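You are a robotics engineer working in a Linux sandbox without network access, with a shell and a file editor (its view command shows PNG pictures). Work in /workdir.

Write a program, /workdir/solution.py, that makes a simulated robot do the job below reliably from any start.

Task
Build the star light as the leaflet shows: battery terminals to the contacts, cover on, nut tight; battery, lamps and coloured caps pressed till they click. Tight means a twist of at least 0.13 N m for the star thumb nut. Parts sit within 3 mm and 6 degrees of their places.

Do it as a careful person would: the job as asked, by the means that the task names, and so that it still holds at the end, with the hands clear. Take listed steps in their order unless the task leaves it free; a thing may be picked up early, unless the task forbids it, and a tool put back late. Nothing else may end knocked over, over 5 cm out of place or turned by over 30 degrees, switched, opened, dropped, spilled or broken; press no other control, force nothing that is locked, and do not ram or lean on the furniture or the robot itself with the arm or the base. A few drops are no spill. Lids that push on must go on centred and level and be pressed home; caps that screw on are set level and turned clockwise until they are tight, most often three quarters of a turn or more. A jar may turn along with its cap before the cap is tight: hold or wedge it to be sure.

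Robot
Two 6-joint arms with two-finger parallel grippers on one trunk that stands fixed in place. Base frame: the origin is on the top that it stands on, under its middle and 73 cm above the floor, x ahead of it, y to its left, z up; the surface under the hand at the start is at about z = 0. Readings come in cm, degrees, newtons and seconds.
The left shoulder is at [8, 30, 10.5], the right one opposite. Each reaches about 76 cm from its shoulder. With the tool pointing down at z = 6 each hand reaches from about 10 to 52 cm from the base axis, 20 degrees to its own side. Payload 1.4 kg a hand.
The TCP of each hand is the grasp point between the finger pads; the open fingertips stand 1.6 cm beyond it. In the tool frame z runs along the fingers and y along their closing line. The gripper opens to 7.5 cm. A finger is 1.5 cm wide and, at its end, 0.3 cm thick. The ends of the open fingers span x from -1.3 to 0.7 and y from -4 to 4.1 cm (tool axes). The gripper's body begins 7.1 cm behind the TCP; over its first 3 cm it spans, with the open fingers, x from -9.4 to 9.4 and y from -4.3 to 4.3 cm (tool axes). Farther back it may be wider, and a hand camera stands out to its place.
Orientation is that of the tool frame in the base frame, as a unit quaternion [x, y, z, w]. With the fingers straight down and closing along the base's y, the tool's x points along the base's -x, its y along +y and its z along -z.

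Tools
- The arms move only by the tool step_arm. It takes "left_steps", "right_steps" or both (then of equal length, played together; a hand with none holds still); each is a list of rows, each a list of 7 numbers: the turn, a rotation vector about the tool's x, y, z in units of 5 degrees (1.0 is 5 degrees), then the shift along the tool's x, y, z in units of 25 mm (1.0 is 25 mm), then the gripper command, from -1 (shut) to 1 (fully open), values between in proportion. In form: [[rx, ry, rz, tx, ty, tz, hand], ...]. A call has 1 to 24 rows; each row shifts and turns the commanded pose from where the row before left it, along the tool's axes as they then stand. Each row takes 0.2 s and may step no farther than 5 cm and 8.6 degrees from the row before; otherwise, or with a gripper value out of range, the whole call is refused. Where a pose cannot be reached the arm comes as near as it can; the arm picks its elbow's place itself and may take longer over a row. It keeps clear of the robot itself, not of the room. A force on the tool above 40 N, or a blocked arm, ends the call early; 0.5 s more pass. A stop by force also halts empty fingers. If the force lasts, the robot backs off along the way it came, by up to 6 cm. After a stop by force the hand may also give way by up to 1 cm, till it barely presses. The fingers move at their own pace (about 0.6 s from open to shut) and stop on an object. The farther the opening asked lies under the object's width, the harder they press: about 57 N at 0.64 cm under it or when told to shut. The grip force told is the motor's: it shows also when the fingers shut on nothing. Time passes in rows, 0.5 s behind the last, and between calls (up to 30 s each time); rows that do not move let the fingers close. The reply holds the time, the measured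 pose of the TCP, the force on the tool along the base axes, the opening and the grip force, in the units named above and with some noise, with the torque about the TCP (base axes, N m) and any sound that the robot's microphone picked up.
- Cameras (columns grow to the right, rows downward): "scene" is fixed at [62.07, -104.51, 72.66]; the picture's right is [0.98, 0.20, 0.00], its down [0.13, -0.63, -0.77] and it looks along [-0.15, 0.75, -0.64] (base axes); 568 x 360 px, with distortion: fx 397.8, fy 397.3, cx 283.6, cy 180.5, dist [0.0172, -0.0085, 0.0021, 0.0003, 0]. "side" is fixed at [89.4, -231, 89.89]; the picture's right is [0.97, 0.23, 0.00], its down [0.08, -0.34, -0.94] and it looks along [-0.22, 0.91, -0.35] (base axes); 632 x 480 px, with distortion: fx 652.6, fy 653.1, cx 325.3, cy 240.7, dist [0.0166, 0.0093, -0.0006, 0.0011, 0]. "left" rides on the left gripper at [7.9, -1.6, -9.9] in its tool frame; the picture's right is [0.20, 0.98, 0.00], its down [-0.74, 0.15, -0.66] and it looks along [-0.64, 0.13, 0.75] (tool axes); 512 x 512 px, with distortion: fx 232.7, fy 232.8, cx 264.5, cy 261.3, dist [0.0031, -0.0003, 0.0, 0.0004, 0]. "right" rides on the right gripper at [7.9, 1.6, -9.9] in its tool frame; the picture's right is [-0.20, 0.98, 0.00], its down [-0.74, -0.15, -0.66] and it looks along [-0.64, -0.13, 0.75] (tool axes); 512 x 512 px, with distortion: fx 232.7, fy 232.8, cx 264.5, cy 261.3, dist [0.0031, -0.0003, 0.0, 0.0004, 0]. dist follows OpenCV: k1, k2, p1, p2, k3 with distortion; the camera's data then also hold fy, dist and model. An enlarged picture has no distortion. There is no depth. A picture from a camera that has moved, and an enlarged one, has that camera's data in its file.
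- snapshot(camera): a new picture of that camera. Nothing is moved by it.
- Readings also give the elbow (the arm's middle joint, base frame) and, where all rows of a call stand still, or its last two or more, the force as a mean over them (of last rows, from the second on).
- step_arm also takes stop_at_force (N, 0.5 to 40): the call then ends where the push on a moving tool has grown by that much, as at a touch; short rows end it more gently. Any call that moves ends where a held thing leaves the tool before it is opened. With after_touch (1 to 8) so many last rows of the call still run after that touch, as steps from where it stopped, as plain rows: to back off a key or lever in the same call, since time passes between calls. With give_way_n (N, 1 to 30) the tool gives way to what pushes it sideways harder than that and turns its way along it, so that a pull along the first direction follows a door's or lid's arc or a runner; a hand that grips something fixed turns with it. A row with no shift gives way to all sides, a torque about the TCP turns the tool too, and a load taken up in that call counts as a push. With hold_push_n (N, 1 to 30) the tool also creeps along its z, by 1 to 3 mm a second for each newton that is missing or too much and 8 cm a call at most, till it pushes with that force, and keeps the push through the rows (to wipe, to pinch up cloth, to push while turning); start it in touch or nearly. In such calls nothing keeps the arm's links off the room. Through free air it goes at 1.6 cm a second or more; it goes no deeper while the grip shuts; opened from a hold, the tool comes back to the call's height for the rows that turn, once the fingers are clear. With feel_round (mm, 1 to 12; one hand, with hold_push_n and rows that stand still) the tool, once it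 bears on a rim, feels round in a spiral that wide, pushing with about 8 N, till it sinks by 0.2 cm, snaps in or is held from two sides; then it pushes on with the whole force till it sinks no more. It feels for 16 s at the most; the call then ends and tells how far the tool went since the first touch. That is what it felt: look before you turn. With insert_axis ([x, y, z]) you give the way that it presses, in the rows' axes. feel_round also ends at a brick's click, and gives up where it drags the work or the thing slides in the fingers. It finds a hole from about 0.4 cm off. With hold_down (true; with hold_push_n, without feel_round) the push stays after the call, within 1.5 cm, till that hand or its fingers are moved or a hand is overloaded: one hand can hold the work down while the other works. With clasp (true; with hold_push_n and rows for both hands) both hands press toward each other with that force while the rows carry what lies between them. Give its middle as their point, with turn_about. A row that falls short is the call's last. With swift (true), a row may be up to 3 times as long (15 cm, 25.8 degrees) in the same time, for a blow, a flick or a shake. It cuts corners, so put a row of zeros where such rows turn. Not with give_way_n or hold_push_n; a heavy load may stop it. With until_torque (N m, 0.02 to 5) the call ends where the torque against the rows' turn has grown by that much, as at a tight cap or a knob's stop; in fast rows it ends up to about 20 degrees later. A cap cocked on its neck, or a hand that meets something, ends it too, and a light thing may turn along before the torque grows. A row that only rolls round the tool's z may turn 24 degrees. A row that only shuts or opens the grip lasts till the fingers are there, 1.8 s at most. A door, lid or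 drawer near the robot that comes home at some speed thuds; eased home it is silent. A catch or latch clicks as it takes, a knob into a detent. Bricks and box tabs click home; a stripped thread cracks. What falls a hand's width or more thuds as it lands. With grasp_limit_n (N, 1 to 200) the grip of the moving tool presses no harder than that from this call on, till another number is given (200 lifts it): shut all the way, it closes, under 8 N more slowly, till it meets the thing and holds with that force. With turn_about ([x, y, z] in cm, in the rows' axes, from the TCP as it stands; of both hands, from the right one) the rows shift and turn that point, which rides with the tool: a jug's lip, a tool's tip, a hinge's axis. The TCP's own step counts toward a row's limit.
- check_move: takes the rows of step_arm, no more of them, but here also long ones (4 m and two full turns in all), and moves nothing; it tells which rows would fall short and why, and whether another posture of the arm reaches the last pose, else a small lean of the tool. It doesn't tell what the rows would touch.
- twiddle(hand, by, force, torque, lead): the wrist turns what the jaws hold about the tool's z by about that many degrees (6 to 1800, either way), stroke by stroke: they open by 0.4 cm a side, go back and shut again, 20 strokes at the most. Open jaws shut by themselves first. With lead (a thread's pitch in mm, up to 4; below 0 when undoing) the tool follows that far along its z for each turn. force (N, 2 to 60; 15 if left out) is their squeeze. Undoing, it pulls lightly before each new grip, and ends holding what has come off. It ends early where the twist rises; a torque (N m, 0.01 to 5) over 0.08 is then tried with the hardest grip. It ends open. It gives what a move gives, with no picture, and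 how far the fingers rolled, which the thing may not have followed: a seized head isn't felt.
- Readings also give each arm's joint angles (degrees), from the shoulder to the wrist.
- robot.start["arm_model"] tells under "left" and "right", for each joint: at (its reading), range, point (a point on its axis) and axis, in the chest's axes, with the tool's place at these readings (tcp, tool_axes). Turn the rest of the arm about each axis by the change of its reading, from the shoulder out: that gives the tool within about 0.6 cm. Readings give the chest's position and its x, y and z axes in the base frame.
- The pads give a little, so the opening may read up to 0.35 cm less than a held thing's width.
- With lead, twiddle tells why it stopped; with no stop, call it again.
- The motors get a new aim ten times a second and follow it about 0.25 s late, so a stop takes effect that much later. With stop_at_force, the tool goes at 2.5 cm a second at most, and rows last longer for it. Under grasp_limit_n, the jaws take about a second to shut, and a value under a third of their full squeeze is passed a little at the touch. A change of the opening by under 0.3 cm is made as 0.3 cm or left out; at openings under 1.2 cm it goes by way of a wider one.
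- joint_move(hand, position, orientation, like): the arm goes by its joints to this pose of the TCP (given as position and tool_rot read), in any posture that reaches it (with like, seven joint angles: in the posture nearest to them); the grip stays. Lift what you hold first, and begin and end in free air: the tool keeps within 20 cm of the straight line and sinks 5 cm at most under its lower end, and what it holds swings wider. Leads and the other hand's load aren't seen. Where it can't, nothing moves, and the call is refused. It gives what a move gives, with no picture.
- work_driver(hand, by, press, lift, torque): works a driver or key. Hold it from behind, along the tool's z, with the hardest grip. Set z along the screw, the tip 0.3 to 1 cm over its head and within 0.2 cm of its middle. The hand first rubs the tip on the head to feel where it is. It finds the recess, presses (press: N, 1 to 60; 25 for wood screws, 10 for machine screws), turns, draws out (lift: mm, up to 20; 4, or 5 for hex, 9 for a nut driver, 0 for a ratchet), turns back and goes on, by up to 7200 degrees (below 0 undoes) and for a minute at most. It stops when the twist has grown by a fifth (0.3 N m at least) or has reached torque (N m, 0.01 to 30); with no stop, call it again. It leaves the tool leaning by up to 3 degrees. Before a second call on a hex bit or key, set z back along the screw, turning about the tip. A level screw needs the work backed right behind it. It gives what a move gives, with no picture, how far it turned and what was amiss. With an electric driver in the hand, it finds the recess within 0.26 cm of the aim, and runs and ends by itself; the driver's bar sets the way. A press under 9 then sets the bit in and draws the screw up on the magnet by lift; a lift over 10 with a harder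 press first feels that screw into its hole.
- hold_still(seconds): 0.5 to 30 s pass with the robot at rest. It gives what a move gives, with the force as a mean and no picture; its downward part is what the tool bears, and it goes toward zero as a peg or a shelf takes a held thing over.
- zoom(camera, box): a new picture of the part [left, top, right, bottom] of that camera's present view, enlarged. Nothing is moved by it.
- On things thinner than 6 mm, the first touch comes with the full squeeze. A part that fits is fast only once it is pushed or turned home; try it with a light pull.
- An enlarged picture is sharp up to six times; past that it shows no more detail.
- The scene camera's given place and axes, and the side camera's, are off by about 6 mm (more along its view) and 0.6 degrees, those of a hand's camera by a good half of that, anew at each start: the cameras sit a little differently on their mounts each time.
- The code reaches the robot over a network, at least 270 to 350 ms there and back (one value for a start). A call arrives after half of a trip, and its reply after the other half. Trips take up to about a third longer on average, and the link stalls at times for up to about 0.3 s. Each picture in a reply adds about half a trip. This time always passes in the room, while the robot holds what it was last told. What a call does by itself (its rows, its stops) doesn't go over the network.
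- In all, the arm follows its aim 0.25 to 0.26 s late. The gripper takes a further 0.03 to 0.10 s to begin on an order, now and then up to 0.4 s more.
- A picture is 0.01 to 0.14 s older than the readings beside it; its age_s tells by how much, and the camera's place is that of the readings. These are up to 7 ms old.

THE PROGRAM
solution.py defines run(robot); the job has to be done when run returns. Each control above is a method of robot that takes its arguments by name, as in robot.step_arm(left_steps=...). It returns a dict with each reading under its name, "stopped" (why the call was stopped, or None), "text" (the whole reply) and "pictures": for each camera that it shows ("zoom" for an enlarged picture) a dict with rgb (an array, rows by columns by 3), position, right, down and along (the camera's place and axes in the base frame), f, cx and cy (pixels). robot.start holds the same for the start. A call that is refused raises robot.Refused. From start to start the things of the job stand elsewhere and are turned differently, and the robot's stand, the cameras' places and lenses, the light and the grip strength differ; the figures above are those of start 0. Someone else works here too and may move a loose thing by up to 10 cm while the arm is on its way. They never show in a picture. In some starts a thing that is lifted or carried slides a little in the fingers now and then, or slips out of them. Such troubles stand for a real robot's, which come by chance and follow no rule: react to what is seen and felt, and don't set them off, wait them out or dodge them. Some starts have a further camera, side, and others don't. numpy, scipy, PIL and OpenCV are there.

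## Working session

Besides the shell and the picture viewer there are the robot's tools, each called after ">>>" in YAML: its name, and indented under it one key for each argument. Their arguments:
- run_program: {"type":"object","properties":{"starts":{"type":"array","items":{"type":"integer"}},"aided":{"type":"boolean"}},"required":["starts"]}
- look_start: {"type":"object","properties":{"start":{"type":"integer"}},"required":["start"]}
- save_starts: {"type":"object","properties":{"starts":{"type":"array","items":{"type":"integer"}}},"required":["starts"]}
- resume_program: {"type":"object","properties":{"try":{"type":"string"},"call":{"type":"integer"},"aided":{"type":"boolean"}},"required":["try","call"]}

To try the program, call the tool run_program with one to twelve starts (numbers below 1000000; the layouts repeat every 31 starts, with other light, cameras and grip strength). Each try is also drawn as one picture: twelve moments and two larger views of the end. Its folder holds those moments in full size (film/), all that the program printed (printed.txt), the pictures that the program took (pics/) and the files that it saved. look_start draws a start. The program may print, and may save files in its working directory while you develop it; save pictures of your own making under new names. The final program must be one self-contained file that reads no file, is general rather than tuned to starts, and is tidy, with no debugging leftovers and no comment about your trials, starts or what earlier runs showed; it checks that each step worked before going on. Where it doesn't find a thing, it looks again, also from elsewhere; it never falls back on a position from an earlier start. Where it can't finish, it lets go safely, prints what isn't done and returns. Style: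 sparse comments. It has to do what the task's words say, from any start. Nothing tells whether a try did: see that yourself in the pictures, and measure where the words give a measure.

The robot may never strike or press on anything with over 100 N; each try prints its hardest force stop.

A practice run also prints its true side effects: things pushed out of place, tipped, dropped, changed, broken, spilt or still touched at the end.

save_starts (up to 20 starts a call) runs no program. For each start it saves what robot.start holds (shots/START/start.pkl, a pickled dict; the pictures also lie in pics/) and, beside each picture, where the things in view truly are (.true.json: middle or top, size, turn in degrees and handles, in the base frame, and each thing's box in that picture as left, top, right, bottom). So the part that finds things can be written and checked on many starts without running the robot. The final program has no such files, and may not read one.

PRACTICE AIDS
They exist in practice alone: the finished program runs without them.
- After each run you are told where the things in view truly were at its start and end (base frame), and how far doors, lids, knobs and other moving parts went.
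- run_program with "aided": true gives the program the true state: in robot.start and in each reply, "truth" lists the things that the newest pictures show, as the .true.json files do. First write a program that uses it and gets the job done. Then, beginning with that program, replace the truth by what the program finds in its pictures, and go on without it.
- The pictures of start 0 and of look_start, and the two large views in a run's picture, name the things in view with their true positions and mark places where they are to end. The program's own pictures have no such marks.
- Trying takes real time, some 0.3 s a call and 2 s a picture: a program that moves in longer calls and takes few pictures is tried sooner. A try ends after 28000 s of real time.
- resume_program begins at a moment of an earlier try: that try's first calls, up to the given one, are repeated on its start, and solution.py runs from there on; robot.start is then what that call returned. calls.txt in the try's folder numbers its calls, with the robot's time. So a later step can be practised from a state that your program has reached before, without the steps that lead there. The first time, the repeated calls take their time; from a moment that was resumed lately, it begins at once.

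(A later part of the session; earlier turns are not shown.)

```bash
cd /workdir && cat src/k_fit.py src/l_job.py
```

```text
# ------------------------------------------------------------ fitting parts

# The nut is turned in strokes from this roll of the wrist. The torque read includes the wrist's own friction.
FIRST_ROLL, STROKE, TIGHT = -100, 205, 0.28
PECKS = (0, 0), (0, 0.12), (0, -0.12), (-0.12, 0.06), (0.12, -0.06)


def unwound(q):
    return np.abs(q[:, 5] - FIRST_ROLL) / 10


class Fitter(Handler):
    """Brings parts to their places on the star and makes them fast."""

    def move_star(self, T):
        T = pose(rot(Z, heading(T[:3, 0])), (*T[:2, 3], 0))
        for part in self.parts:
            if part.place is not None:
                part.put(T @ inv(self.star.T) @ part.body.T)
        self.star = STAR.at(T)
        self.lay_ground()

    def sight(self, place):
        """Where a place lies as seen from here, and a close picture of it. The star may have slid on its board."""
        arm, whole = self.arm, self.arm.snapshot()
        load = [self.held.kind.shape.at(arm.T @ self.held.in_hand)] if self.held else []
        others = self.scenery()[1:] + load
        fit = Fit(self.star, [whole], others, [0.4, 0.4, 0.1, 0.3, 0.3, 1.5], reaches=(12, 6, 4), step=4)
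        if fit.support < 0.5:
            fit = Fit(self.star, [whole], others, [2, 2, 0.1, 0.3, 0.3, 10], reaches=(60, 40, 24, 12, 6, 4), step=4)
        if fit.support < 0.45:
            raise Trouble("the star was not seen")
        self.move_star(fit.T)
        point = apply(self.star.T, place[:3, 3])
        close = arm.zoom(point, 11)
        fit = Fit(STAR.at(fit.T), [whole, close.crop(point, 12, 35)], self.scenery()[1:] + load,
                  [0.15, 0.15, 0.1, 0.4, 0.4, 0.4], pose(p=point), (5, 4, 3), step=4)
        log('sight', round(fit.support, 2), fit.count, untwist(fit.T)); dump(close, 'sight', [STAR.at(fit.T)], self.scenery()[1:] + load)  #DBG
        return fit.T @ place, close

    def awkwardness(self, place, space):
        """How hard a socket is to reach with a lamp that was taken up lying, and so is held slantwise."""
        slantwise = self.final_grips(LAMP) & (np.abs(LAMP.grips[:, 2, 0] - 0.7) < 0.1)
        return np.minimum(self.grips_at(LAMP, self.goal(place), space, slantwise).cost[slantwise], 12).mean()

    def choose_place(self):
        """The free place for the held part and the way to hold it there; a lamp held upright takes a hard one."""
        kind, space, options = self.held.kind, self.space(), []
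        for place, slack in itertools.product(self.free_places(kind), (0, 0.3) if kind.is_round else (0,)):
            grip = self.holding_at(shift(z=slack) @ self.goal(place), space, unwound if kind is NUT else None)
            cost = grip.cost + 10 * slack - (0.6 * self.awkwardness(place, space) if kind is LAMP else 0)
            options.append((cost, place, grip._replace(T=shift(z=-slack) @ inv(SHORT) @ grip.T)))
        log('bring', kind.name, np.array([o[0] for o in options]), min(options, key=lambda o: o[0])[2].T[:3, 2])  #DBG
        return min(options, key=lambda option: option[0])[1:]

    def bring(self):
        """Holds the part above a free place; returns that, the tool's pose with the part seated, and the opening."""
        arm, part = self.arm, self.held
        kind = part.kind
        for _ in range(4):
            place, grip = self.choose_place()
            if not np.isfinite(grip.cost):
                return None
            T, before = grip.T, part.in_hand
            if norm(untwist(inv(self.above(T, kind.hover)) @ arm.T) / (1.5, 1.5, 1.5, 12, 12, 12)) > 1:
                self.travel(self.above(T, kind.hover + 0.8))
            arm.aim(self.above(T, kind.hover), before[:3, 3])
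            self.look_in_hand()
            if norm((part.in_hand - before)[:3, 3]) < 0.5 and angle_between(before[:3, 2], part.in_hand[:3, 2]) < 6:
                break
        P = inv(self.star.T @ place) @ T @ before
        P = self.sight(place)[0] @ P
        if kind.is_round:
            held = T[:3, :3] @ part.in_hand[:3, :3]
            P = pose(swing(held[:, 2], P[:3, 2]) @ held, P[:3, 3])
        return place, P @ inv(part.in_hand), grip.opening

    def clicked(self):
        return "snap" in self.arm.heard

    def plunge(self, T, tip):
        """Takes the held part straight down from just over its place, till it bears on something."""
        arm, entry = self.arm, self.held.kind.entry
        if not arm.dip(shift(z=entry) @ T, tip, 0.5, stop_at_force=8):
            height = entry - 0.5
            while height > 0.3 and arm.height_over(T, tip) < height + 0.4:
                log('  sink', round(height, 1), arm.miss(T, tip), round(arm.height_over(T, tip), 2), arm.reading('ft_force'))  #DBG
                height -= 0.35
                if arm.aim(shift(z=height) @ T, tip, stop_at_force=8):
                    break
        log('  dipped', arm.miss(T, tip), round(arm.height_over(T, tip), 2), arm.reading('ft_force'))  #DBG
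        if arm.height_over(T, tip) < entry + 0.9:
            arm.push(5)
        log('  sunk', arm.miss(T, tip), round(arm.height_over(T, tip), 2), arm.reading('ft_force'))  #DBG

    def sink(self, T):
        """Lowers the held part into its place. On a rim a round part feels its way in; the battery is set on anew."""
        arm, kind = self.arm, self.held.kind
        tip, arm.heard = apply(self.held.in_hand, kind.tip), ""
        if not self.lower(T, tip, np.linspace(kind.hover, kind.entry + 0.4, int(kind.hover - kind.entry) + 2)[1:], 9):
            return False
        self.plunge(T, tip)
        for again in PECKS if kind is BATTERY else (2.5, 4):
            if not kind.inside < arm.height_over(T, tip) < kind.entry + 0.9 or self.clicked() or arm.width < EMPTY:
                break
            if kind is BATTERY:
                arm.aim(shift(*again, kind.entry + 0.5) @ T, tip)
                self.plunge(shift(*again) @ T, tip)
            else:
                arm.push(8, 3, feel_round=again)
                log('  felt', arm.miss(T, tip), round(arm.height_over(T, tip), 2), arm.reading('ft_force'))  #DBG
        self.check_grip()
        return arm.height_over(T, tip) < kind.inside + 0.15 or self.clicked()

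    def press(self, forces=(10, 17, 24, 30, 30)):
        """Presses ever harder till the part clicks."""
        for force in forces:
            if self.clicked() or self.arm.push(force):
                break
            log('  press', force, self.arm.T[:3, 3], self.arm.reading('ft_force'), self.arm.width)  #DBG
        self.arm.push(2, 3)
        return self.clicked()

    def check_seat(self, part):
        """Looks whether a part is in its place; returns that place as seen from here."""
        goal, view = self.sight(part.place)
        kind, others = part.kind, self.scenery(part)
        views = [view.crop(goal[:3, 3], 2 * kind.radius + 4, 45 / kind.radius ** 0.7)]
        fit = rated(Fit(kind.shape.at(goal), views, others, [0.2, 0.2, 0.2, 3, 3, 3], reaches=(16, 8, 4, 3), step=4),
                    kind, views, others)
        off = untwist(inv(goal) @ fit.T)
        log('sits', kind.name, round(fit.merit, 2), round(fit.support, 2), off); dump(view, 'sits', [kind.shape.at(fit.T)], others)  #DBG
        if fit.merit < 0.25 or norm(off[:2]) > 0.4 or norm(off[3:5]) > 10:
            part.place = None
            self.confirm(part)
            raise Trouble(f"the {kind.name} does not sit right")
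        return goal

    def leave(self, part, opening, home):
        """Lets go of a part in its place and checks it."""
        self.let_go(opening)
        self.check_seat(part)
        if not home:
            raise Trouble(f"the {part.kind.name} is not home")
        part.fitted = True

    def fit(self):
        """Puts the held part in its place; tells whether that could be tried in this grip."""
        part = self.held
        part.tries += 1
        if part.tries > 3 or not (brought := self.bring()):
            return False
        kind, (place, T, opening) = part.kind, brought
        if not self.sink(T) or kind is BATTERY and not self.press() and part.failures % 3 < 2:
            raise Trouble(f"the {kind.name} did not go in")
        part.place = place
        part.put(self.star.T @ place)
        if kind is NUT:
            self.leave(part, 4, self.tighten(part))
        elif kind in (COVER, BATTERY) or self.clicked():
            self.leave(part, opening, kind is COVER or self.clicked())
        elif kind is LAMP and T[2, 2] < -0.94:
            self.leave(part, opening, self.press())
        else:
            self.let_go(opening)
        return True

    def make_fast(self, part):
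        """Finishes a part that stands loose in its place."""
        if part.kind is NUT:
            self.take_hold(part, NUT.squeeze, unwound)
            self.leave(part, 4, self.tighten(part))
        elif part.kind is LAMP and part.failures % 3 != 1:
            opening, space = self.take_hold(part, 35), self.space()
            hardest = max((self.awkwardness(place, space) for place in self.free_places(LAMP)), default=0)
            if not self.clicked() and hardest > self.awkwardness(part.place, space) + 3:
                part.place = part.body = None
                self.lift(4)
            else:
                self.leave(part, opening, self.press())
        else:
            self.press_with_tips(part)

    def take_hold(self, part, squeeze, dislike=None):
        """Grips from above a part that stands in its place; returns the opening that there is room for."""
        arm, kind, P = self.arm, part.kind, self.star.T @ part.place
        upright = self.final_grips(kind) & (kind.grips[:, 2, 2] < -0.95)
        choice = self.grips_at(kind, P, self.space(part), upright, dislike)
        grip = choice.best(kind.grip_costs - 10 * choice.T[:, 2, 2] ** 2 - 3 * choice.T[:, 2, 3])[1]
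        if not np.isfinite(grip.cost):
            raise Trouble(f"no grip on the {kind.name}")
        arm.opening = grip.opening
        self.travel(self.above(grip.T, 4))
        seen = shift(z=0.2) @ self.check_seat(part)
        self.grasp(part, grip._replace(T=part.body.T @ inv(P) @ grip.T), seen @ inv(part.body.T), squeeze)
        return grip.opening

    def press_with_tips(self, part):
        arm, kind = self.arm, part.kind
        leans = np.array([np.eye(3)] + [rot(axis, angle) for axis in (X, Y) for angle in (12, -12)])
        turns = (rot(Z, np.arange(0, 10 if kind.is_round else 360, 10))[:, None] @ leans).reshape(-1, 3, 3)
        touches = pose(turns @ rot(X, 180), kind.shape.points[:, 2].max() * Z) @ pose(p=-TIPS)
        choice = Choice(arm, self.space(part), kind.tools(self.goal(part.place), touches), np.zeros(len(touches)))
        touch = choice.best(-30 * choice.T[:, 2, 2] ** 2)[1]
        if not np.isfinite(touch.cost):
            raise Trouble(f"no way to press the {kind.name}")
        T, arm.opening = inv(self.goal(part.place)) @ touch.T, 0
        self.travel(self.above(touch.T, 2.5))
        T = self.check_seat(part) @ T
        self.lower(T, TIPS, (1.3, 0.5))
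        home = self.press()
        log('  pressed', arm.miss(T, TIPS))  #DBG
        if not home and part.failures % 3 == 2:
            part.place = None
            raise Trouble(f"the {kind.name} did not click")
        self.leave(part, 0, home)

    def stroke(self, T, axis):
        """Turns the gripped nut clockwise; the push keeps the star from turning along. Tells if it is tight."""
        arm, angles = self.arm, np.linspace(0, STROKE, 42)
        arm.push(6, 4)
        T = shift(z=arm.miss(T, PADS)[2]) @ T
        path = arm.joints(pose(p=axis) @ pose(rot(Z, -angles)) @ pose(p=-axis) @ T, True)
        stopped = arm.follow(path[1:], until_torque=0.18, hold_push_n=6)
        log('  stroke', arm.miss(T, PADS), arm.reading('torque'), arm.width, arm.q[5])  #DBG
        for _ in range(8 if stopped and arm.width > EMPTY else 0):
            arm.send([(0, 0, 0, 0, 0, 3)] + [(0,) * 6] * 2, hold_push_n=6)
            log('  twist', arm.reading('torque'), arm.width, arm.q[5])  #DBG
            if arm.reading("torque")[2] > TIGHT:
                return True
        return False

    def tighten(self, nut):
        arm = self.arm
        R = self.holding_at(self.goal(nut.place), self.space(), unwound).T[:3, :3]
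        R = rot(Z, heading(R[:, 0])) @ rot(X, 180)
        for _ in range(20):
            T = arm.T
            if self.stroke(T, apply(T, nut.in_hand[:3, 3])):
                return True
            arm.set_opening(4)
            self.held, nut.in_hand = None, shift(*nut.in_hand[:2, 3], 1.25)
            T = pose(R, nut.body.p) @ inv(nut.in_hand)
            T[2, 3] = nut.place[2, 3] + 1.25
            angles = np.linspace((heading(R[:, 0]) - heading(arm.T[:3, 0])) % 360, 0, 42)
            arm.follow(arm.joints(pose(p=nut.body.p) @ pose(rot(Z, -angles)) @ pose(p=-nut.body.p) @ T, True))
            T = pose(R, self.sight(nut.place)[0][:3, 3]) @ inv(nut.in_hand)
            arm.aim(T, PADS)
            log('  regrip', arm.miss(T, PADS))  #DBG
            arm.set_opening(0, grasp_limit_n=NUT.squeeze)
            if arm.width < 1.8:
                raise Trouble("the nut was not gripped")
            self.held = nut
        return False
# ---------------------------------------------------------------- the job

class Builder(Fitter):
    """Works through the leaflet's steps."""

    def too_far(self, part, grip):
        distance = norm((apply(self.arm.kit, part.body.p) - self.arm.base)[:2])
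        return distance > 66 and grip.cost + 3 * part.failures > 21 and part.times_drawn < 4 + part.failures

    def easiest(self, parts):
        """The part to take up next and the grip on it; it may be one that lies in the way of these."""
        grips = [self.plan(part, self.space(part)) for part in parts]
        k = np.argmin([grip.cost + 3 * part.failures for part, grip in zip(parts, grips)])
        part = self.current = parts[k]
        log('CHOOSE', part.kind.name, np.array([grip.cost for grip in grips]))  #DBG
        if np.isfinite(grips[k].cost) or self.too_far(part, grips[k]):
            return part, grips[k]
        alone = self.plan(part, Space(self.ground, [other.body for other in self.parts if other.fitted]))
        for other in self.loose() if np.isfinite(alone.cost) else []:
            rooms = Space(0 * self.ground, [other.body]).hand_rooms(alone.T, alone.width, 1.0, 0.4)
            if other is not part and min(rooms) < 0.1 and np.isfinite((grip := self.plan(other, self.space(other))).cost):
                return other, grip
        part.body = None
        raise Trouble(f"no grip on the {part.kind.name}")

    def advance(self, todo):
        """Does the next thing that one of these parts needs."""
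        if self.held:
            if self.held not in todo or not self.fit():
                self.set_down()
        elif lost := [part for part in self.missing() if not part.searched]:
            self.survey(lambda: all(part.body for part in lost), 5)
            for part in lost:
                part.searched = not part.body
        elif placed := [part for part in todo if part.place is not None]:
            self.current = placed[0]
            self.make_fast(placed[0])
        elif seen := [part for part in todo if part.body]:
            part, grip = self.easiest(seen)
            if self.too_far(part, grip):
                self.draw_nearer(part)
            elif not self.pick(part, grip) or part not in todo:
                self.set_down()
        else:
            self.survey(lambda: any(part.body for part in todo))
            if not any(part.body for part in todo):
                raise Trouble(f"the {todo[0].kind.name} was not found")

    def recover(self):
        """Gets the hand free after a step went wrong."""
        arm, part = self.arm, self.held
        arm.send(np.zeros((4, 6)))
        if part and (arm.width < EMPTY or part.place is not None):
            if part.place is None:
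                part.last_seen = apply(arm.T, PADS)
            self.held = None
        if not self.held and arm.opening == 0 and arm.width > EMPTY:
            arm.set_opening(min(arm.width + 1, FULL_OPEN))
        if (height := apply(arm.T, TIPS)[2]) < 9:
            self.lift(min(10 - height, 4.5))

    def complete(self, group):
        troubles = 0
        for _ in range(12 * len(group) + 12):
            todo = [part for part in group if not part.fitted]
            if not todo:
                return
            self.current = self.held or todo[0]
            try:
                self.advance(todo)
                checkpoint(self, [p.kind.name for p in self.parts if p.fitted][-1:])  #DBG
            except Trouble as trouble:
                log('TROUBLE', trouble); print('trouble:', trouble)  #DBG
                troubles += 1
                self.current.failures += 1
                self.recover()
                if troubles > 5 + 2 * len(group):
                    raise
        raise Trouble(f"the {self.current.kind.name} could not be brought to its place")

    def build(self):
        self.park_other_arm()
        self.calibrate()
        self.survey(lambda: not self.missing())
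        checkpoint(self, 'surveyed')  #DBG
        self.assemble()

    def assemble(self):
        for kinds in ([BATTERY], [COVER], [NUT], [LAMP], CAPS.values()):
            self.complete([part for part in self.parts if part.kind in kinds])

    def withdraw(self):
        """Lays down what is still held and takes the hand clear of the work."""
        arm = self.arm
        for _ in range(3 * (self.perches is not None)):
            try:
                if self.held:
                    self.set_down()
                return self.travel(arm.tool(self.perches[effort(self.perches, arm.q).argmin()]))
            except Trouble:
                self.recover()
        if self.held:
            arm.go(shift(z=-arm.T[2, 3]) @ arm.T, stop_at_force=8)
            self.let_go(arm.width + 1)


def run(robot):
    builder = Builder(robot)
    robot.bench = builder  #DBG
    try:
        builder.build()
    except Trouble as trouble:
        print(f"Stopped: {trouble}.")
    finally:
        builder.withdraw()
    left = [part.kind.name for part in builder.parts if not part.fitted]
    print(f"Not fitted: {', '.join(left)}." if left else "The star light is built.")
```

```bash
cd /workdir && cat dev/exp.py dev/lib2.py dev/util.py dev/ed.py L; cat dev/t47.py; ls runs | tail -30
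```

```text
from lib2 import *
from core import *
import lib2
def show(b,tag,T,pt=np.array([0,0,1.])):
    a=b.arm;log(tag,'miss',a.miss(T,pt),'rot',untwist(inv(T)@a.T)[3:],'F',a.reading('ft_force'),'w',a.width)
def text(b): log('   TEXT',b.arm.reply['text'].replace('\n',' | ')[:900]);log('   KEYS',list(b.arm.reply))
def snap(b,tag,p,span=10):
    import cv2,util
    v=b.arm.zoom(np.array(p,float),span);cv2.imwrite(f'd{lib2.REC.n-1:04d}_{tag}.jpg',util.u8(v));return v
def side(b,tag,p,cam='scene',half=30):
    import cv2
    v=View(b.robot.start['pictures'][cam]|{'rgb':np.zeros((360,568,3),np.uint8)});x,y=v.project(apply(b.arm.kit,np.array(p,float)))
    r=b.robot.zoom(camera=cam,box=[int(x-half*1.5),int(y-half),int(x+half*1.5),int(y+half)]);cv2.imwrite(f'd{lib2.REC.n-1:04d}_{tag}.jpg',r['pictures']['zoom']['rgb'][:,:,::-1])
def fetch(b,part,goals):
    for _ in range(4):
        if b.pick(part,goals): return
        b.set_down(goals)
def begin(robot,cls):
    robot=Rec(robot);b=robot.bench=cls(robot)
    b.park_other_arm();b.calibrate();b.survey(lambda: not b.missing());checkpoint(b,'surveyed');return b
def tx(b): 
    r=b.arm.reply;log('   R',{k.replace('right_',''):v for k,v in r.items() if not k.startswith('left') and k not in('truth','text','pictures','chest position','chest axes','right_elbow','right_tool_rot','clock','right_ft_force','right_position')})
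def truth(b,*names):
    r=b.robot.snapshot(camera='right');t=r.get('truth')
    if isinstance(t,dict): t=sum((v for v in t.values() if isinstance(v,list)),[])
    log('   TRUTH',[(x['name'][-9:],x['centre'],x['yaw'],x['tilt']) for x in t if any(n in x['name'] for n in names) and abs(x['centre'][0]-42.5)<13 and abs(x['centre'][1]+18)<13])
def far(b,*names):
    r=b.robot.snapshot(camera='right');t=r.get('truth')
    if isinstance(t,dict): t=sum((v for v in t.values() if isinstance(v,list)),[])
    log('   TRUTH',[(x['name'][:6],x['centre'],x['yaw'],x['tilt']) for x in t or [] if any(n in x['name'] for n in names)])
def near(b,name,p):
    """true thing of that name nearest the kit point p, in the true kit frame"""
    r=b.robot.snapshot(camera='right');t=r.get('truth')
    if isinstance(t,dict): t=sum((v for v in t.values() if isinstance(v,list)),[])
    K=inv(pose(rot(Z,-45),(42.54,-18.26,0)));c=[x for x in t or [] if name in x['name']]
    if not c: return None
    x=min(c,key=lambda x:norm(apply(K,np.array(x['centre']))-p))
    return apply(K,np.array(x['centre'])),x['yaw']+45,x['tilt'],{k:v for k,v in x.items() if k not in('name','centre','yaw','tilt','box','size')}
import sys,pickle,time,os
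sys.path[:0]=['/workdir/dev']
import numpy as np
np.set_printoptions(suppress=True,linewidth=250,precision=2)
_log=None;REC=None
def log(*a):
    global _log
    if REC is None:
        if os.environ.get('V'): print(*a)
        return
    if _log is None: _log=open('log.txt','w')
    print(f'[{REC.n-1} {REC.clock:.0f}s]',*a,file=_log,flush=True)
def dump(v,name,bodies,others,**kw):
    if REC is None: return
    import cv2,util
    im=util.draw(v,bodies,others,1,step=6);cv2.imwrite(f'd{REC.n-1:04d}_{name}.jpg',im)
    pickle.dump(dict(kw,png=cv2.imencode('.png',util.u8(v))[1],T=v.T,f=v.f,centre=v.centre,tool=v.hand[0].T,gap=REC.gap,gain=REC.bench.arm.gain,bodies=[b.T for b in bodies],parts=[(p.kind.name,p.body and p.body.T) for p in REC.bench.parts]),open(f'd{REC.n-1:04d}_{name}.pkl','wb'))
class Rec:
    """wraps robot, records all replies (pictures lie in pics/)"""
    def __init__(s,robot):
        global REC
        REC=s;s.robot=robot;s.start=robot.start;s.Refused=robot.Refused;s.n=0;s.f=open('calls.pkl','wb');s.clock=0;s.gap=7.5;s.save('start',{},robot.start)
    def save(s,name,kw,r):
        d={k:v for k,v in r.items() if k!='pictures'};d['pictures']={k:{a:b for a,b in v.items() if a!='rgb'} for k,v in r.get('pictures',{}).items()}
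        pickle.dump((s.n,name,kw,d),s.f);s.f.flush();s.n+=1;s.last=r;s.clock=r.get('clock',s.clock);s.gap=r.get('right_grip_width',s.gap)
        if r.get('stopped'): log('   STOP',name,r['stopped'])
        for k,v in r.items():
            if 'sound' in k or 'hear' in k or 'micro' in k: log('   SOUND',k,v)
    def __getattr__(s,name):
        def call(**kw):
            r=getattr(s.robot,name)(**kw);s.save(name,kw,r);return r
        return call
def checkpoint(b,tag=''):
    if REC is None: return
    a,c=b.arm,b.calibration
    st=dict(n=REC.n,start=REC.start,arm={k:v for k,v in vars(a).items() if k not in('robot',)},cal={k:v for k,v in vars(c).items() if k!='arm'},
        parts=[{k:(v.T if k=='body' and v else v) for k,v in vars(p).items() if k!='kind'} for p in b.parts],held=b.held and b.parts.index(b.held),perches=b.perches,lookouts=None,star=b.star.T)
    st['start']={**REC.start,'pictures':{k:{**v,'rgb':np.zeros(v['rgb'].shape[:2]+(0,),np.uint8)} for k,v in REC.start['pictures'].items()}}
    pickle.dump(st,open(f'cp{REC.n-1}.pkl','wb'));log('CHECKPOINT',tag)
def restore(robot,cls,path,n=None):
    import core
    st=pickle.load(open(path,'rb'));r=Rec(robot);r.start=st['start'];r.n=st['n'] if n is None else n+1;b=r.bench=cls(r);vars(b.arm).update(st['arm'])
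    if 'right_position' in robot.start: b.arm.reply=robot.start
    b.calibration=core.Calibration.__new__(core.Calibration);vars(b.calibration).update(st['cal'],arm=b.arm)
    for p,d in zip(b.parts,st['parts']):
        vars(p).update(d);p.body=None if d['body'] is None else p.kind.shape.at(d['body'])
        if p.place is not None: p.place=min(p.kind.places,key=lambda x:np.abs(x-p.place).sum())
    b.held=None if st['held'] is None else b.parts[st['held']];b.perches=st['perches'];b.lookouts=st['lookouts'];b.star=core.STAR.at(st.get('star',np.eye(4)));b.lay_ground()
    return b
import sys,json,glob,pickle,time
sys.path[:0]=['/workdir/dev','/workdir']
from core import *
import core
from mont import mont
np.set_printoptions(suppress=True,linewidth=200,precision=2)
def loadpic(p):
    c=json.load(open(p[:-4]+'.json'));c['rgb']=cv2.imread(p)[:,:,::-1].copy();return c
def load(run):
    out=[];f=open(run+'/calls.pkl','rb')
    while True:
        try: out.append(pickle.load(f))
        except EOFError: return out
def draw(v,bodies,others=(),sc=1,col=(0,0,255),step=5,im=None):
    if im is None: im=cv2.resize(u8(v),None,fx=sc,fy=sc,interpolation=cv2.INTER_CUBIC if sc>=1 else cv2.INTER_AREA)
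    for b in bodies:
        P,n,c,_=outline(b,v,list(others),step)
        if not len(P): continue
        f,w=nearest_edges(edge_response(v,v.project(P),n,c,3,1.1),3);w=w/(1+(f/1.2)**2)**2
        for p,ww in zip((v.project(P)+.5)*sc-.5,w): cv2.circle(im,tuple(np.rint(p*16).astype(int)),10,(0,220,0) if ww>.25 else col,-1,cv2.LINE_AA,4)
    return im
def bundle(make,key,items,free,reaches=(6,4,3,3),psig=.2):
    """items: [view,T,others,sigma,frame or None]; refines PRM[key][free] and poses"""
    n=len(free);P=core.PRM[key]
    X0=[it[1].copy() for it in items]
    for L in reaches:
        S=make();dS=[]
        for j in free: P[j]+=1e-3;dS.append(np.vstack([s.points for s in make()]));P[j]-=1e-3
        V0=np.vstack([s.points for s in S]);off=np.cumsum([0]+[len(s.points) for s in S]);B=[]
        for v,T,o,sg,F in items:
            pl,nn,c,src=outline(Body(S,T),v,o,4);F=pose(p=T[:3,3]) if F is None else F
            J=edge_jacobian(v,pl,nn,F);k,ia,ib=src[:,:3].astype(int).T;t=src[:,3:]
            K=np.array([((((d-V0)[off[k]+ia]*(1-t)+(d-V0)[off[k]+ib]*t)@T[:3,:3].T@F[:3,:3])*J[:,:3]).sum(1)*1e3 for d in dS]).T
            B.append((J,K,*nearest_edges(edge_response(v,v.project(pl),nn,c,L,1+L/24),L),F))
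        x=np.zeros(n+6*len(items))
        for it in range(6):
            H=np.zeros((len(x),)*2);g=np.zeros(len(x));H[:n,:n]=np.eye(n)/psig**2;q=[]
            for i,(J,K,d,w,F) in enumerate(B):
                ix=np.r_[0:n,n+6*i:n+6*i+6];M=np.c_[K,J];r=d-M@x[ix];W=w/(1+(r/max(1,L/(2+it)))**2)**2
                H[np.ix_(ix,ix)]+=M.T@(M*W[:,None]);g[ix]+=M.T@(W*d);e=untwist(inv(F)@items[i][1]@inv(X0[i])@F);s=np.array(items[i][3])
                H[ix[n:],ix[n:]]+=9/s**2;g[ix[n:]]-=9*e/s**2;q.append(W.mean())
            x=np.linalg.solve(H,g)
        for a,j in enumerate(free): P[j]+=x[a]
        for i,it in enumerate(items): F=B[i][4];it[1]=F@twist(x[n+6*i:n+6*i+6])@inv(F)@it[1]
    print(key,np.round(P,3).tolist(),'support',np.round(np.mean(q),2))
GAIN=pickle.load(open('/workdir/dev/gain.pkl','rb'))
def u8(v): return np.clip(v.rgb[:,:,::-1],0,255).astype(np.uint8)
def loadview(f):
    d=pickle.load(open(f,'rb'));v=View.__new__(View)
    if 'png' in d: d['rgb']=cv2.imdecode(d['png'],1)[:,:,::-1]
    v.rgb,v.T,v.f,v.centre=(d['rgb']*GAIN.get(os.path.dirname(f),1)).astype(np.float32),d['T'],d['f'],d['centre'];v.size=np.array(v.rgb.shape[1::-1])
    v.hand=[Body(hand_solids(d.get('gap',7.5)),d['tool'])] if d['tool'] is not None else [];v.d=d
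    return v
def kind_of(name):
    if 'cap' in name: return CAPS[name.split()[0]]
    return {'push-in lamp':LAMP,'star thumb nut':NUT,'block battery':BATTERY,'star battery cover':COVER}.get(name)
def true_kit(run):
    s=int(run.split('start')[1].split('/')[0].split('_')[0])%31
    return pose(rot(Z,-45),{13:(39.04,-21.76,0),17:(35.54,-25.26,0),27:(39.04,-21.76,0),28:(39.04,-21.76,0)}.get(s,(42.54,-18.26,0)))
G0=stamp(np.zeros(CELLS,np.float32),KIT)
def sub(p,*pairs):
    p='/workdir/src/'+p;s=open(p).read()
    for a,b in zip(pairs[::2],pairs[1::2]):
        assert a in s,(p,a)
        s=s.replace(a,b)
    open(p,'w').write(s)
def cut(p,a,b,new):
    p='/workdir/src/'+p;s=open(p).read();i=s.index(a);j=s.index(b,i) if b else len(s)
    open(p,'w').write(s[:i]+new+s[j:])
#!/bin/bash
# L run_start [from-pattern]
f=/workdir/runs/$1/log.txt
sed -n "/${2:-CHECKPOINT surveyed}/,\$p" $f | sed 's/np.float64//g; s/  */ /g' | cut -c1-${3:-220}
from util import *
import re
KINDS={k.name:k for k in [LAMP,NUT,BATTERY,COVER,*CAPS.values()]}
def lamp_items(pattern,step=1):
    items=[]
    for run in sorted(glob.glob('/workdir/runs/'+pattern)):
        txt=open(run+'/log.txt').read()
        for m in re.finditer(r'\[(\d+) \d+s\] (in hand|confirm|sits) lamp (\S+) (\S+)',txt):
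            tag={'in hand':'hand'}.get(m[2],m[2]);f=f'{run}/d{int(m[1]):04d}_{tag}.pkl'
            if float(m[3])<(.25 if tag=='hand' else .45) or not os.path.exists(f): continue
            v=loadview(f);T=v.d['bodies'][0]
            if tag=='hand':
                S=v.d['start']
                if angle_between(S[:3,2],T[:3,2])>4 or S[2,2]<.99: continue
                T=pose(S[:3,:3],T[:3,3])
            if v.scale(T[:3,3])<40: continue
            c=v.crop(T[:3,3],5,45)
            items.append((tag,c,T,v.hand[0].T,f))
    return items[::step]
def make(p,dome,collar,metal):
    cr,cb,bb,ct,tb,dr,ds,dt,br,bt=p
    a=np.array([25,48,68,85])*DEG
    return [Solid(lathe([(br-.12,bt),(br,bt+.1),(br,cb)]),metal),Solid(lathe([(cr-abs(bb),cb),(cr,cb+abs(bb)),(cr,ct-abs(tb)),(cr-abs(tb),ct)]),collar),
      Solid(lathe([(dr,ct),(dr,ds)]+list(zip(dr*np.cos(a),ds+(dt-ds)*np.sin(a)))),dome)]
def fits(solids,items,loose=False):
    out=[]
    for tag,c,T,tool,f in items:
        if tag=='hand': fit=Fit(Body(solids,T),[c],[STAR,BOARD],[.25,.1,.1,7,15,7] if loose else [.25,.06,.1,.6,1,.6],tool@pose(rot(Y,-36),PADS),(6,4,3),step=4)
        else: fit=Fit(Body(solids,T),[c],[STAR,BOARD],[.2,.2,.2,.7,.7,2],None,(5,3),step=4)
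        out.append(fit)
    return out
if __name__=='__main__':
    items=lamp_items('03[02]*');print(len(items),sum(i[0]=='hand' for i in items))
    items=[i for i in items if i[0]=='hand'][::2]+[i for i in items if i[0]!='hand'][::3]
    def score(S):
        F=fits(S,items);return np.mean([f.support for f in F]),[round(np.mean([f.support for f,i in zip(F,items) if i[0]==t]),3) for t in('hand','confirm','sits')],np.mean([f.count for f in F])
    t=time.time();print('old',score(lamp_solids()),time.time()-t)
    p=np.array([.785,-.5,.02,.56,.07,.675,.8,1.47,.495,-1.49])
    for dome in [CREAM,(200,196,160),(185,180,140),(170,165,125),(150,146,110)]:
        for collar in [COLLAR,(195,197,197),(175,177,177)]:
            print(dome,collar,score(make(p,dome,collar,METAL)),flush=True)
021_start3
021_start7
021_start9
022_start0
022_start1
022_start10
022_start15
022_start17
022_start2
022_start4
022_start6
023_start1
023_start10
023_start14
023_start2
024_start1
025_start1
026_start1
027_start1
028_start14
029_start14
030_start1
030_start10
030_start14
030_start15
030_start21
030_start4
031_start15
032_start10
032_start4
```

```bash
cd /workdir; ./L 030_start15 "" 170 | grep -v "lower\|CHECKP\|fingers\|survey" | sed -n 1,60p
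```

```text
[39 73s] CHOOSE battery [2.8]
[43 90s] cand lamp [-25.12 -15.56 1.67] lamp 0.25 2
[44 90s] confirm battery 0.7 0.68 [ 0.01 0. -0.02 -0.01 -0.12 -0.33] [-30.03 -11.27 1.71] [ 0.01 -0.01 1. ]
[44 90s] plan battery 2.0 open 4.21 width 2.61 True tool z [-0. -0.01 -1. ] y [-0.86 -0.52 0.01] [ 0.01 -0. 0.04 0.04 0.11 0.41]
[48 101s] at grip [ 0.01 -0.02 -0.07] [-0. -0.23 0.16] [-0.4 -0.4 1.5]
[49 102s] closed 2.52 2.61 30.0 [-0.04 0.07 -0.22]
[50 104s] bring battery [1.94] [-0.01 -0. -1. ]
[54 110s] in hand battery 0.63 0.57 [-0.11 -0. 0.11 0.41 0.31 -0.15] at [-0.06 -0. 1.3 ] 2.52
[56 110s] sight 0.73 880 [-0.03 -0.02 -0.12 -0.49 -0.05 0.1 ]
[59 115s] dip [-0.05 0. -0. ] 0.49
[60 116s] dip [-0.05 -0.01 0. ] 0.48
[61 117s] dip [-0. -0.03 -0. ] 0.46
[62 119s] dipped [ 0.07 -0.08 0.05] 0.05 [-5.1 -1.5 -1. ]
[63 121s] sunk [ 0.08 -0.11 -0.16] -0.01 [-2.7 0.2 5.6]
[64 123s] press 10 [-0.81 -0.06 4.34] [-1.2 0.5 10.2] 2.52
[65 125s] press 17 [-0.81 -0.07 4.22] [-1.5 1.1 17.8] 2.52
[66 127s] press 24 [-0.78 -0.13 4.11] [-5. 2. 23.8] 2.52
[67 129s] press 30 [-0.85 -0.37 3.58] [-4.9 3.9 29. ] 2.52
[68 131s] press 30 [-0.85 -0.37 3.58] [-4.2 4.1 30.1] 2.52
[69 133s] TROUBLE the battery did not go in
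[71 136s] SOUND heard snap
[71 136s] bring battery [1.86] [-0.01 -0.01 -1. ]
[75 140s] in hand battery 0.47 0.36 [ 0.06 -0.01 0.03 0.21 -0.12 -0.24] at [-0.03 -0.02 1.37] 2.52
[75 140s] or 0.53 0.43 [-0.07 -0.04 0.32 2.33 5.36 -1.62]
[76 140s] TROUBLE the star was not seen
[78 145s] bring battery [1.84] [-0.01 -0.01 -1. ]
[82 149s] in hand battery 0.48 0.37 [-0. -0. 0.02 0.14 -0.2 -0.25] at [-0.05 -0.02 1.39] 2.52
[82 149s] or 0.52 0.43 [-0.09 0.02 0.23 0.62 3.02 -1.96]
[83 149s] TROUBLE the star was not seen
[85 154s] set down battery 1.2 [-19. -5. 1.76] [0. 0. 1.] [-0. -0.02 -1. ] [-0. 0. 1.]
[86 156s] SOUND heard pop
[87 158s] STOP step_arm stopped in row 2 (right hand): the force on the tool changed by as much as was asked; the commanded pose now lies on the row's line, as far along 
[88 159s] STOP step_arm stopped in row 2 (right hand): the force on the tool changed by as much as was asked; the commanded pose now lies on the row's line, as far along 
[90 162s] CHOOSE battery [1.73]
[95 171s] confirm battery 0.08 0.18 [ 0.31 0.11 0. 0.01 0.15 -0.25] [-18.75 -4.79 1.76] [-0. 0. 1.]
[96 171s] confirm nut 0.0 0.0 [0. 0. 0. 0. 0. 0.] [-19.55 4.71 1.59] [0. 0. 1.]
[97 171s] confirm lamp 0.14 0.22 [ 0.02 0.14 -0.42 0.19 -0.1 0. ] [-18.74 8.26 1.65] [-1. 0. 0.]
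[98 171s] confirm lamp 0.12 0.22 [-0. 0.14 0.16 -1.18 0.03 0. ] [-22.89 -10.5 1.68] [-1. 0. 0.]
[99 171s] confirm lamp 0.0 0.18 [0. 0. 0. 0. 0. 0.] [-23.91 -6.26 1.69] [-1. 0. 0.01]
[100 171s] cand nut [-17.45 -4.11 1.59] battery 0.51 1
[101 171s] cand nut [-14.39 -13.36 1.59] nut 0.15 1
[102 171s] cand lamp [-12.08 -11.29 1.67] lamp 0.31 5
[103 171s] cand lamp [-5.21 4.03 1.67] lamp 0.5 5
[104 171s] cand lamp [-27.18 -6.14 1.67] lamp 0.37 4
[105 171s] cand lamp [-26.94 -1.11 1.67] lamp 0.26 3
[106 171s] cand lamp [-21.78 -11.57 1.67] lamp 0.25 3
[107 171s] confirm battery 0.27 0.43 [ -0.01 0.44 0.39 -89.87 -0.27 -0.25] [-14.37 -2.68 1.76] [ 0. 0. -1.]
[107 171s] plan battery 16.9 open 4.21 width 2.61 False tool z [-0. 0.01 -1. ] y [-0.33 0.94 0.01] [-5.14 0.59 -0. -0.52 -0. 0.64]
[111 196s] confirm battery 0.24 0.36 [ 1.9 -0.29 0. -179.51 0.69 0.01] [-16.07 -3.58 1.76] [ 0. -0. 1.]
[112 196s] cand nut [-18.93 -4.98 1.59] nut 0.32 1
[113 196s] cand nut [-14.13 -13.18 1.59] nut 0.24 1
[114 196s] cand lamp [ -6.01 -10.2 1.67] lamp 0.25 5
[115 196s] cand lamp [-11.76 -10.7 1.67] lamp 0.24 5
[116 196s] confirm battery 0.36 0.43 [ 0.03 0.06 -0. -0. -0. -0.01] [-16.09 -3.65 1.76] [ 0. -0. 1.]
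[116 196s] plan battery 2.9 open 4.21 width 2.61 True tool z [-0. 0. -1.] y [-0.34 0.94 0. ] [ 1.94 -0.34 0.01 0.39 0.04 -0.47]
[119 212s] STOP step_arm stopped in row 2 (right hand): the force on the tool changed by as much as was asked; the commanded pose now lies on the row's line, as far along
[119 212s] at grip [-0.11 -0.06 1.86] [-0.19 0.69 -0.35] [-2.8 -3.3 1.2]
[125 219s] cand nut [-19.02 -4.4 1.59] nut 0.31 1
[126 219s] cand nut [-22.28 12.71 1.59] nut 0.35 1
[127 219s] cand nut [-21.83 -20.08 1.59] nut 0.34 1
```

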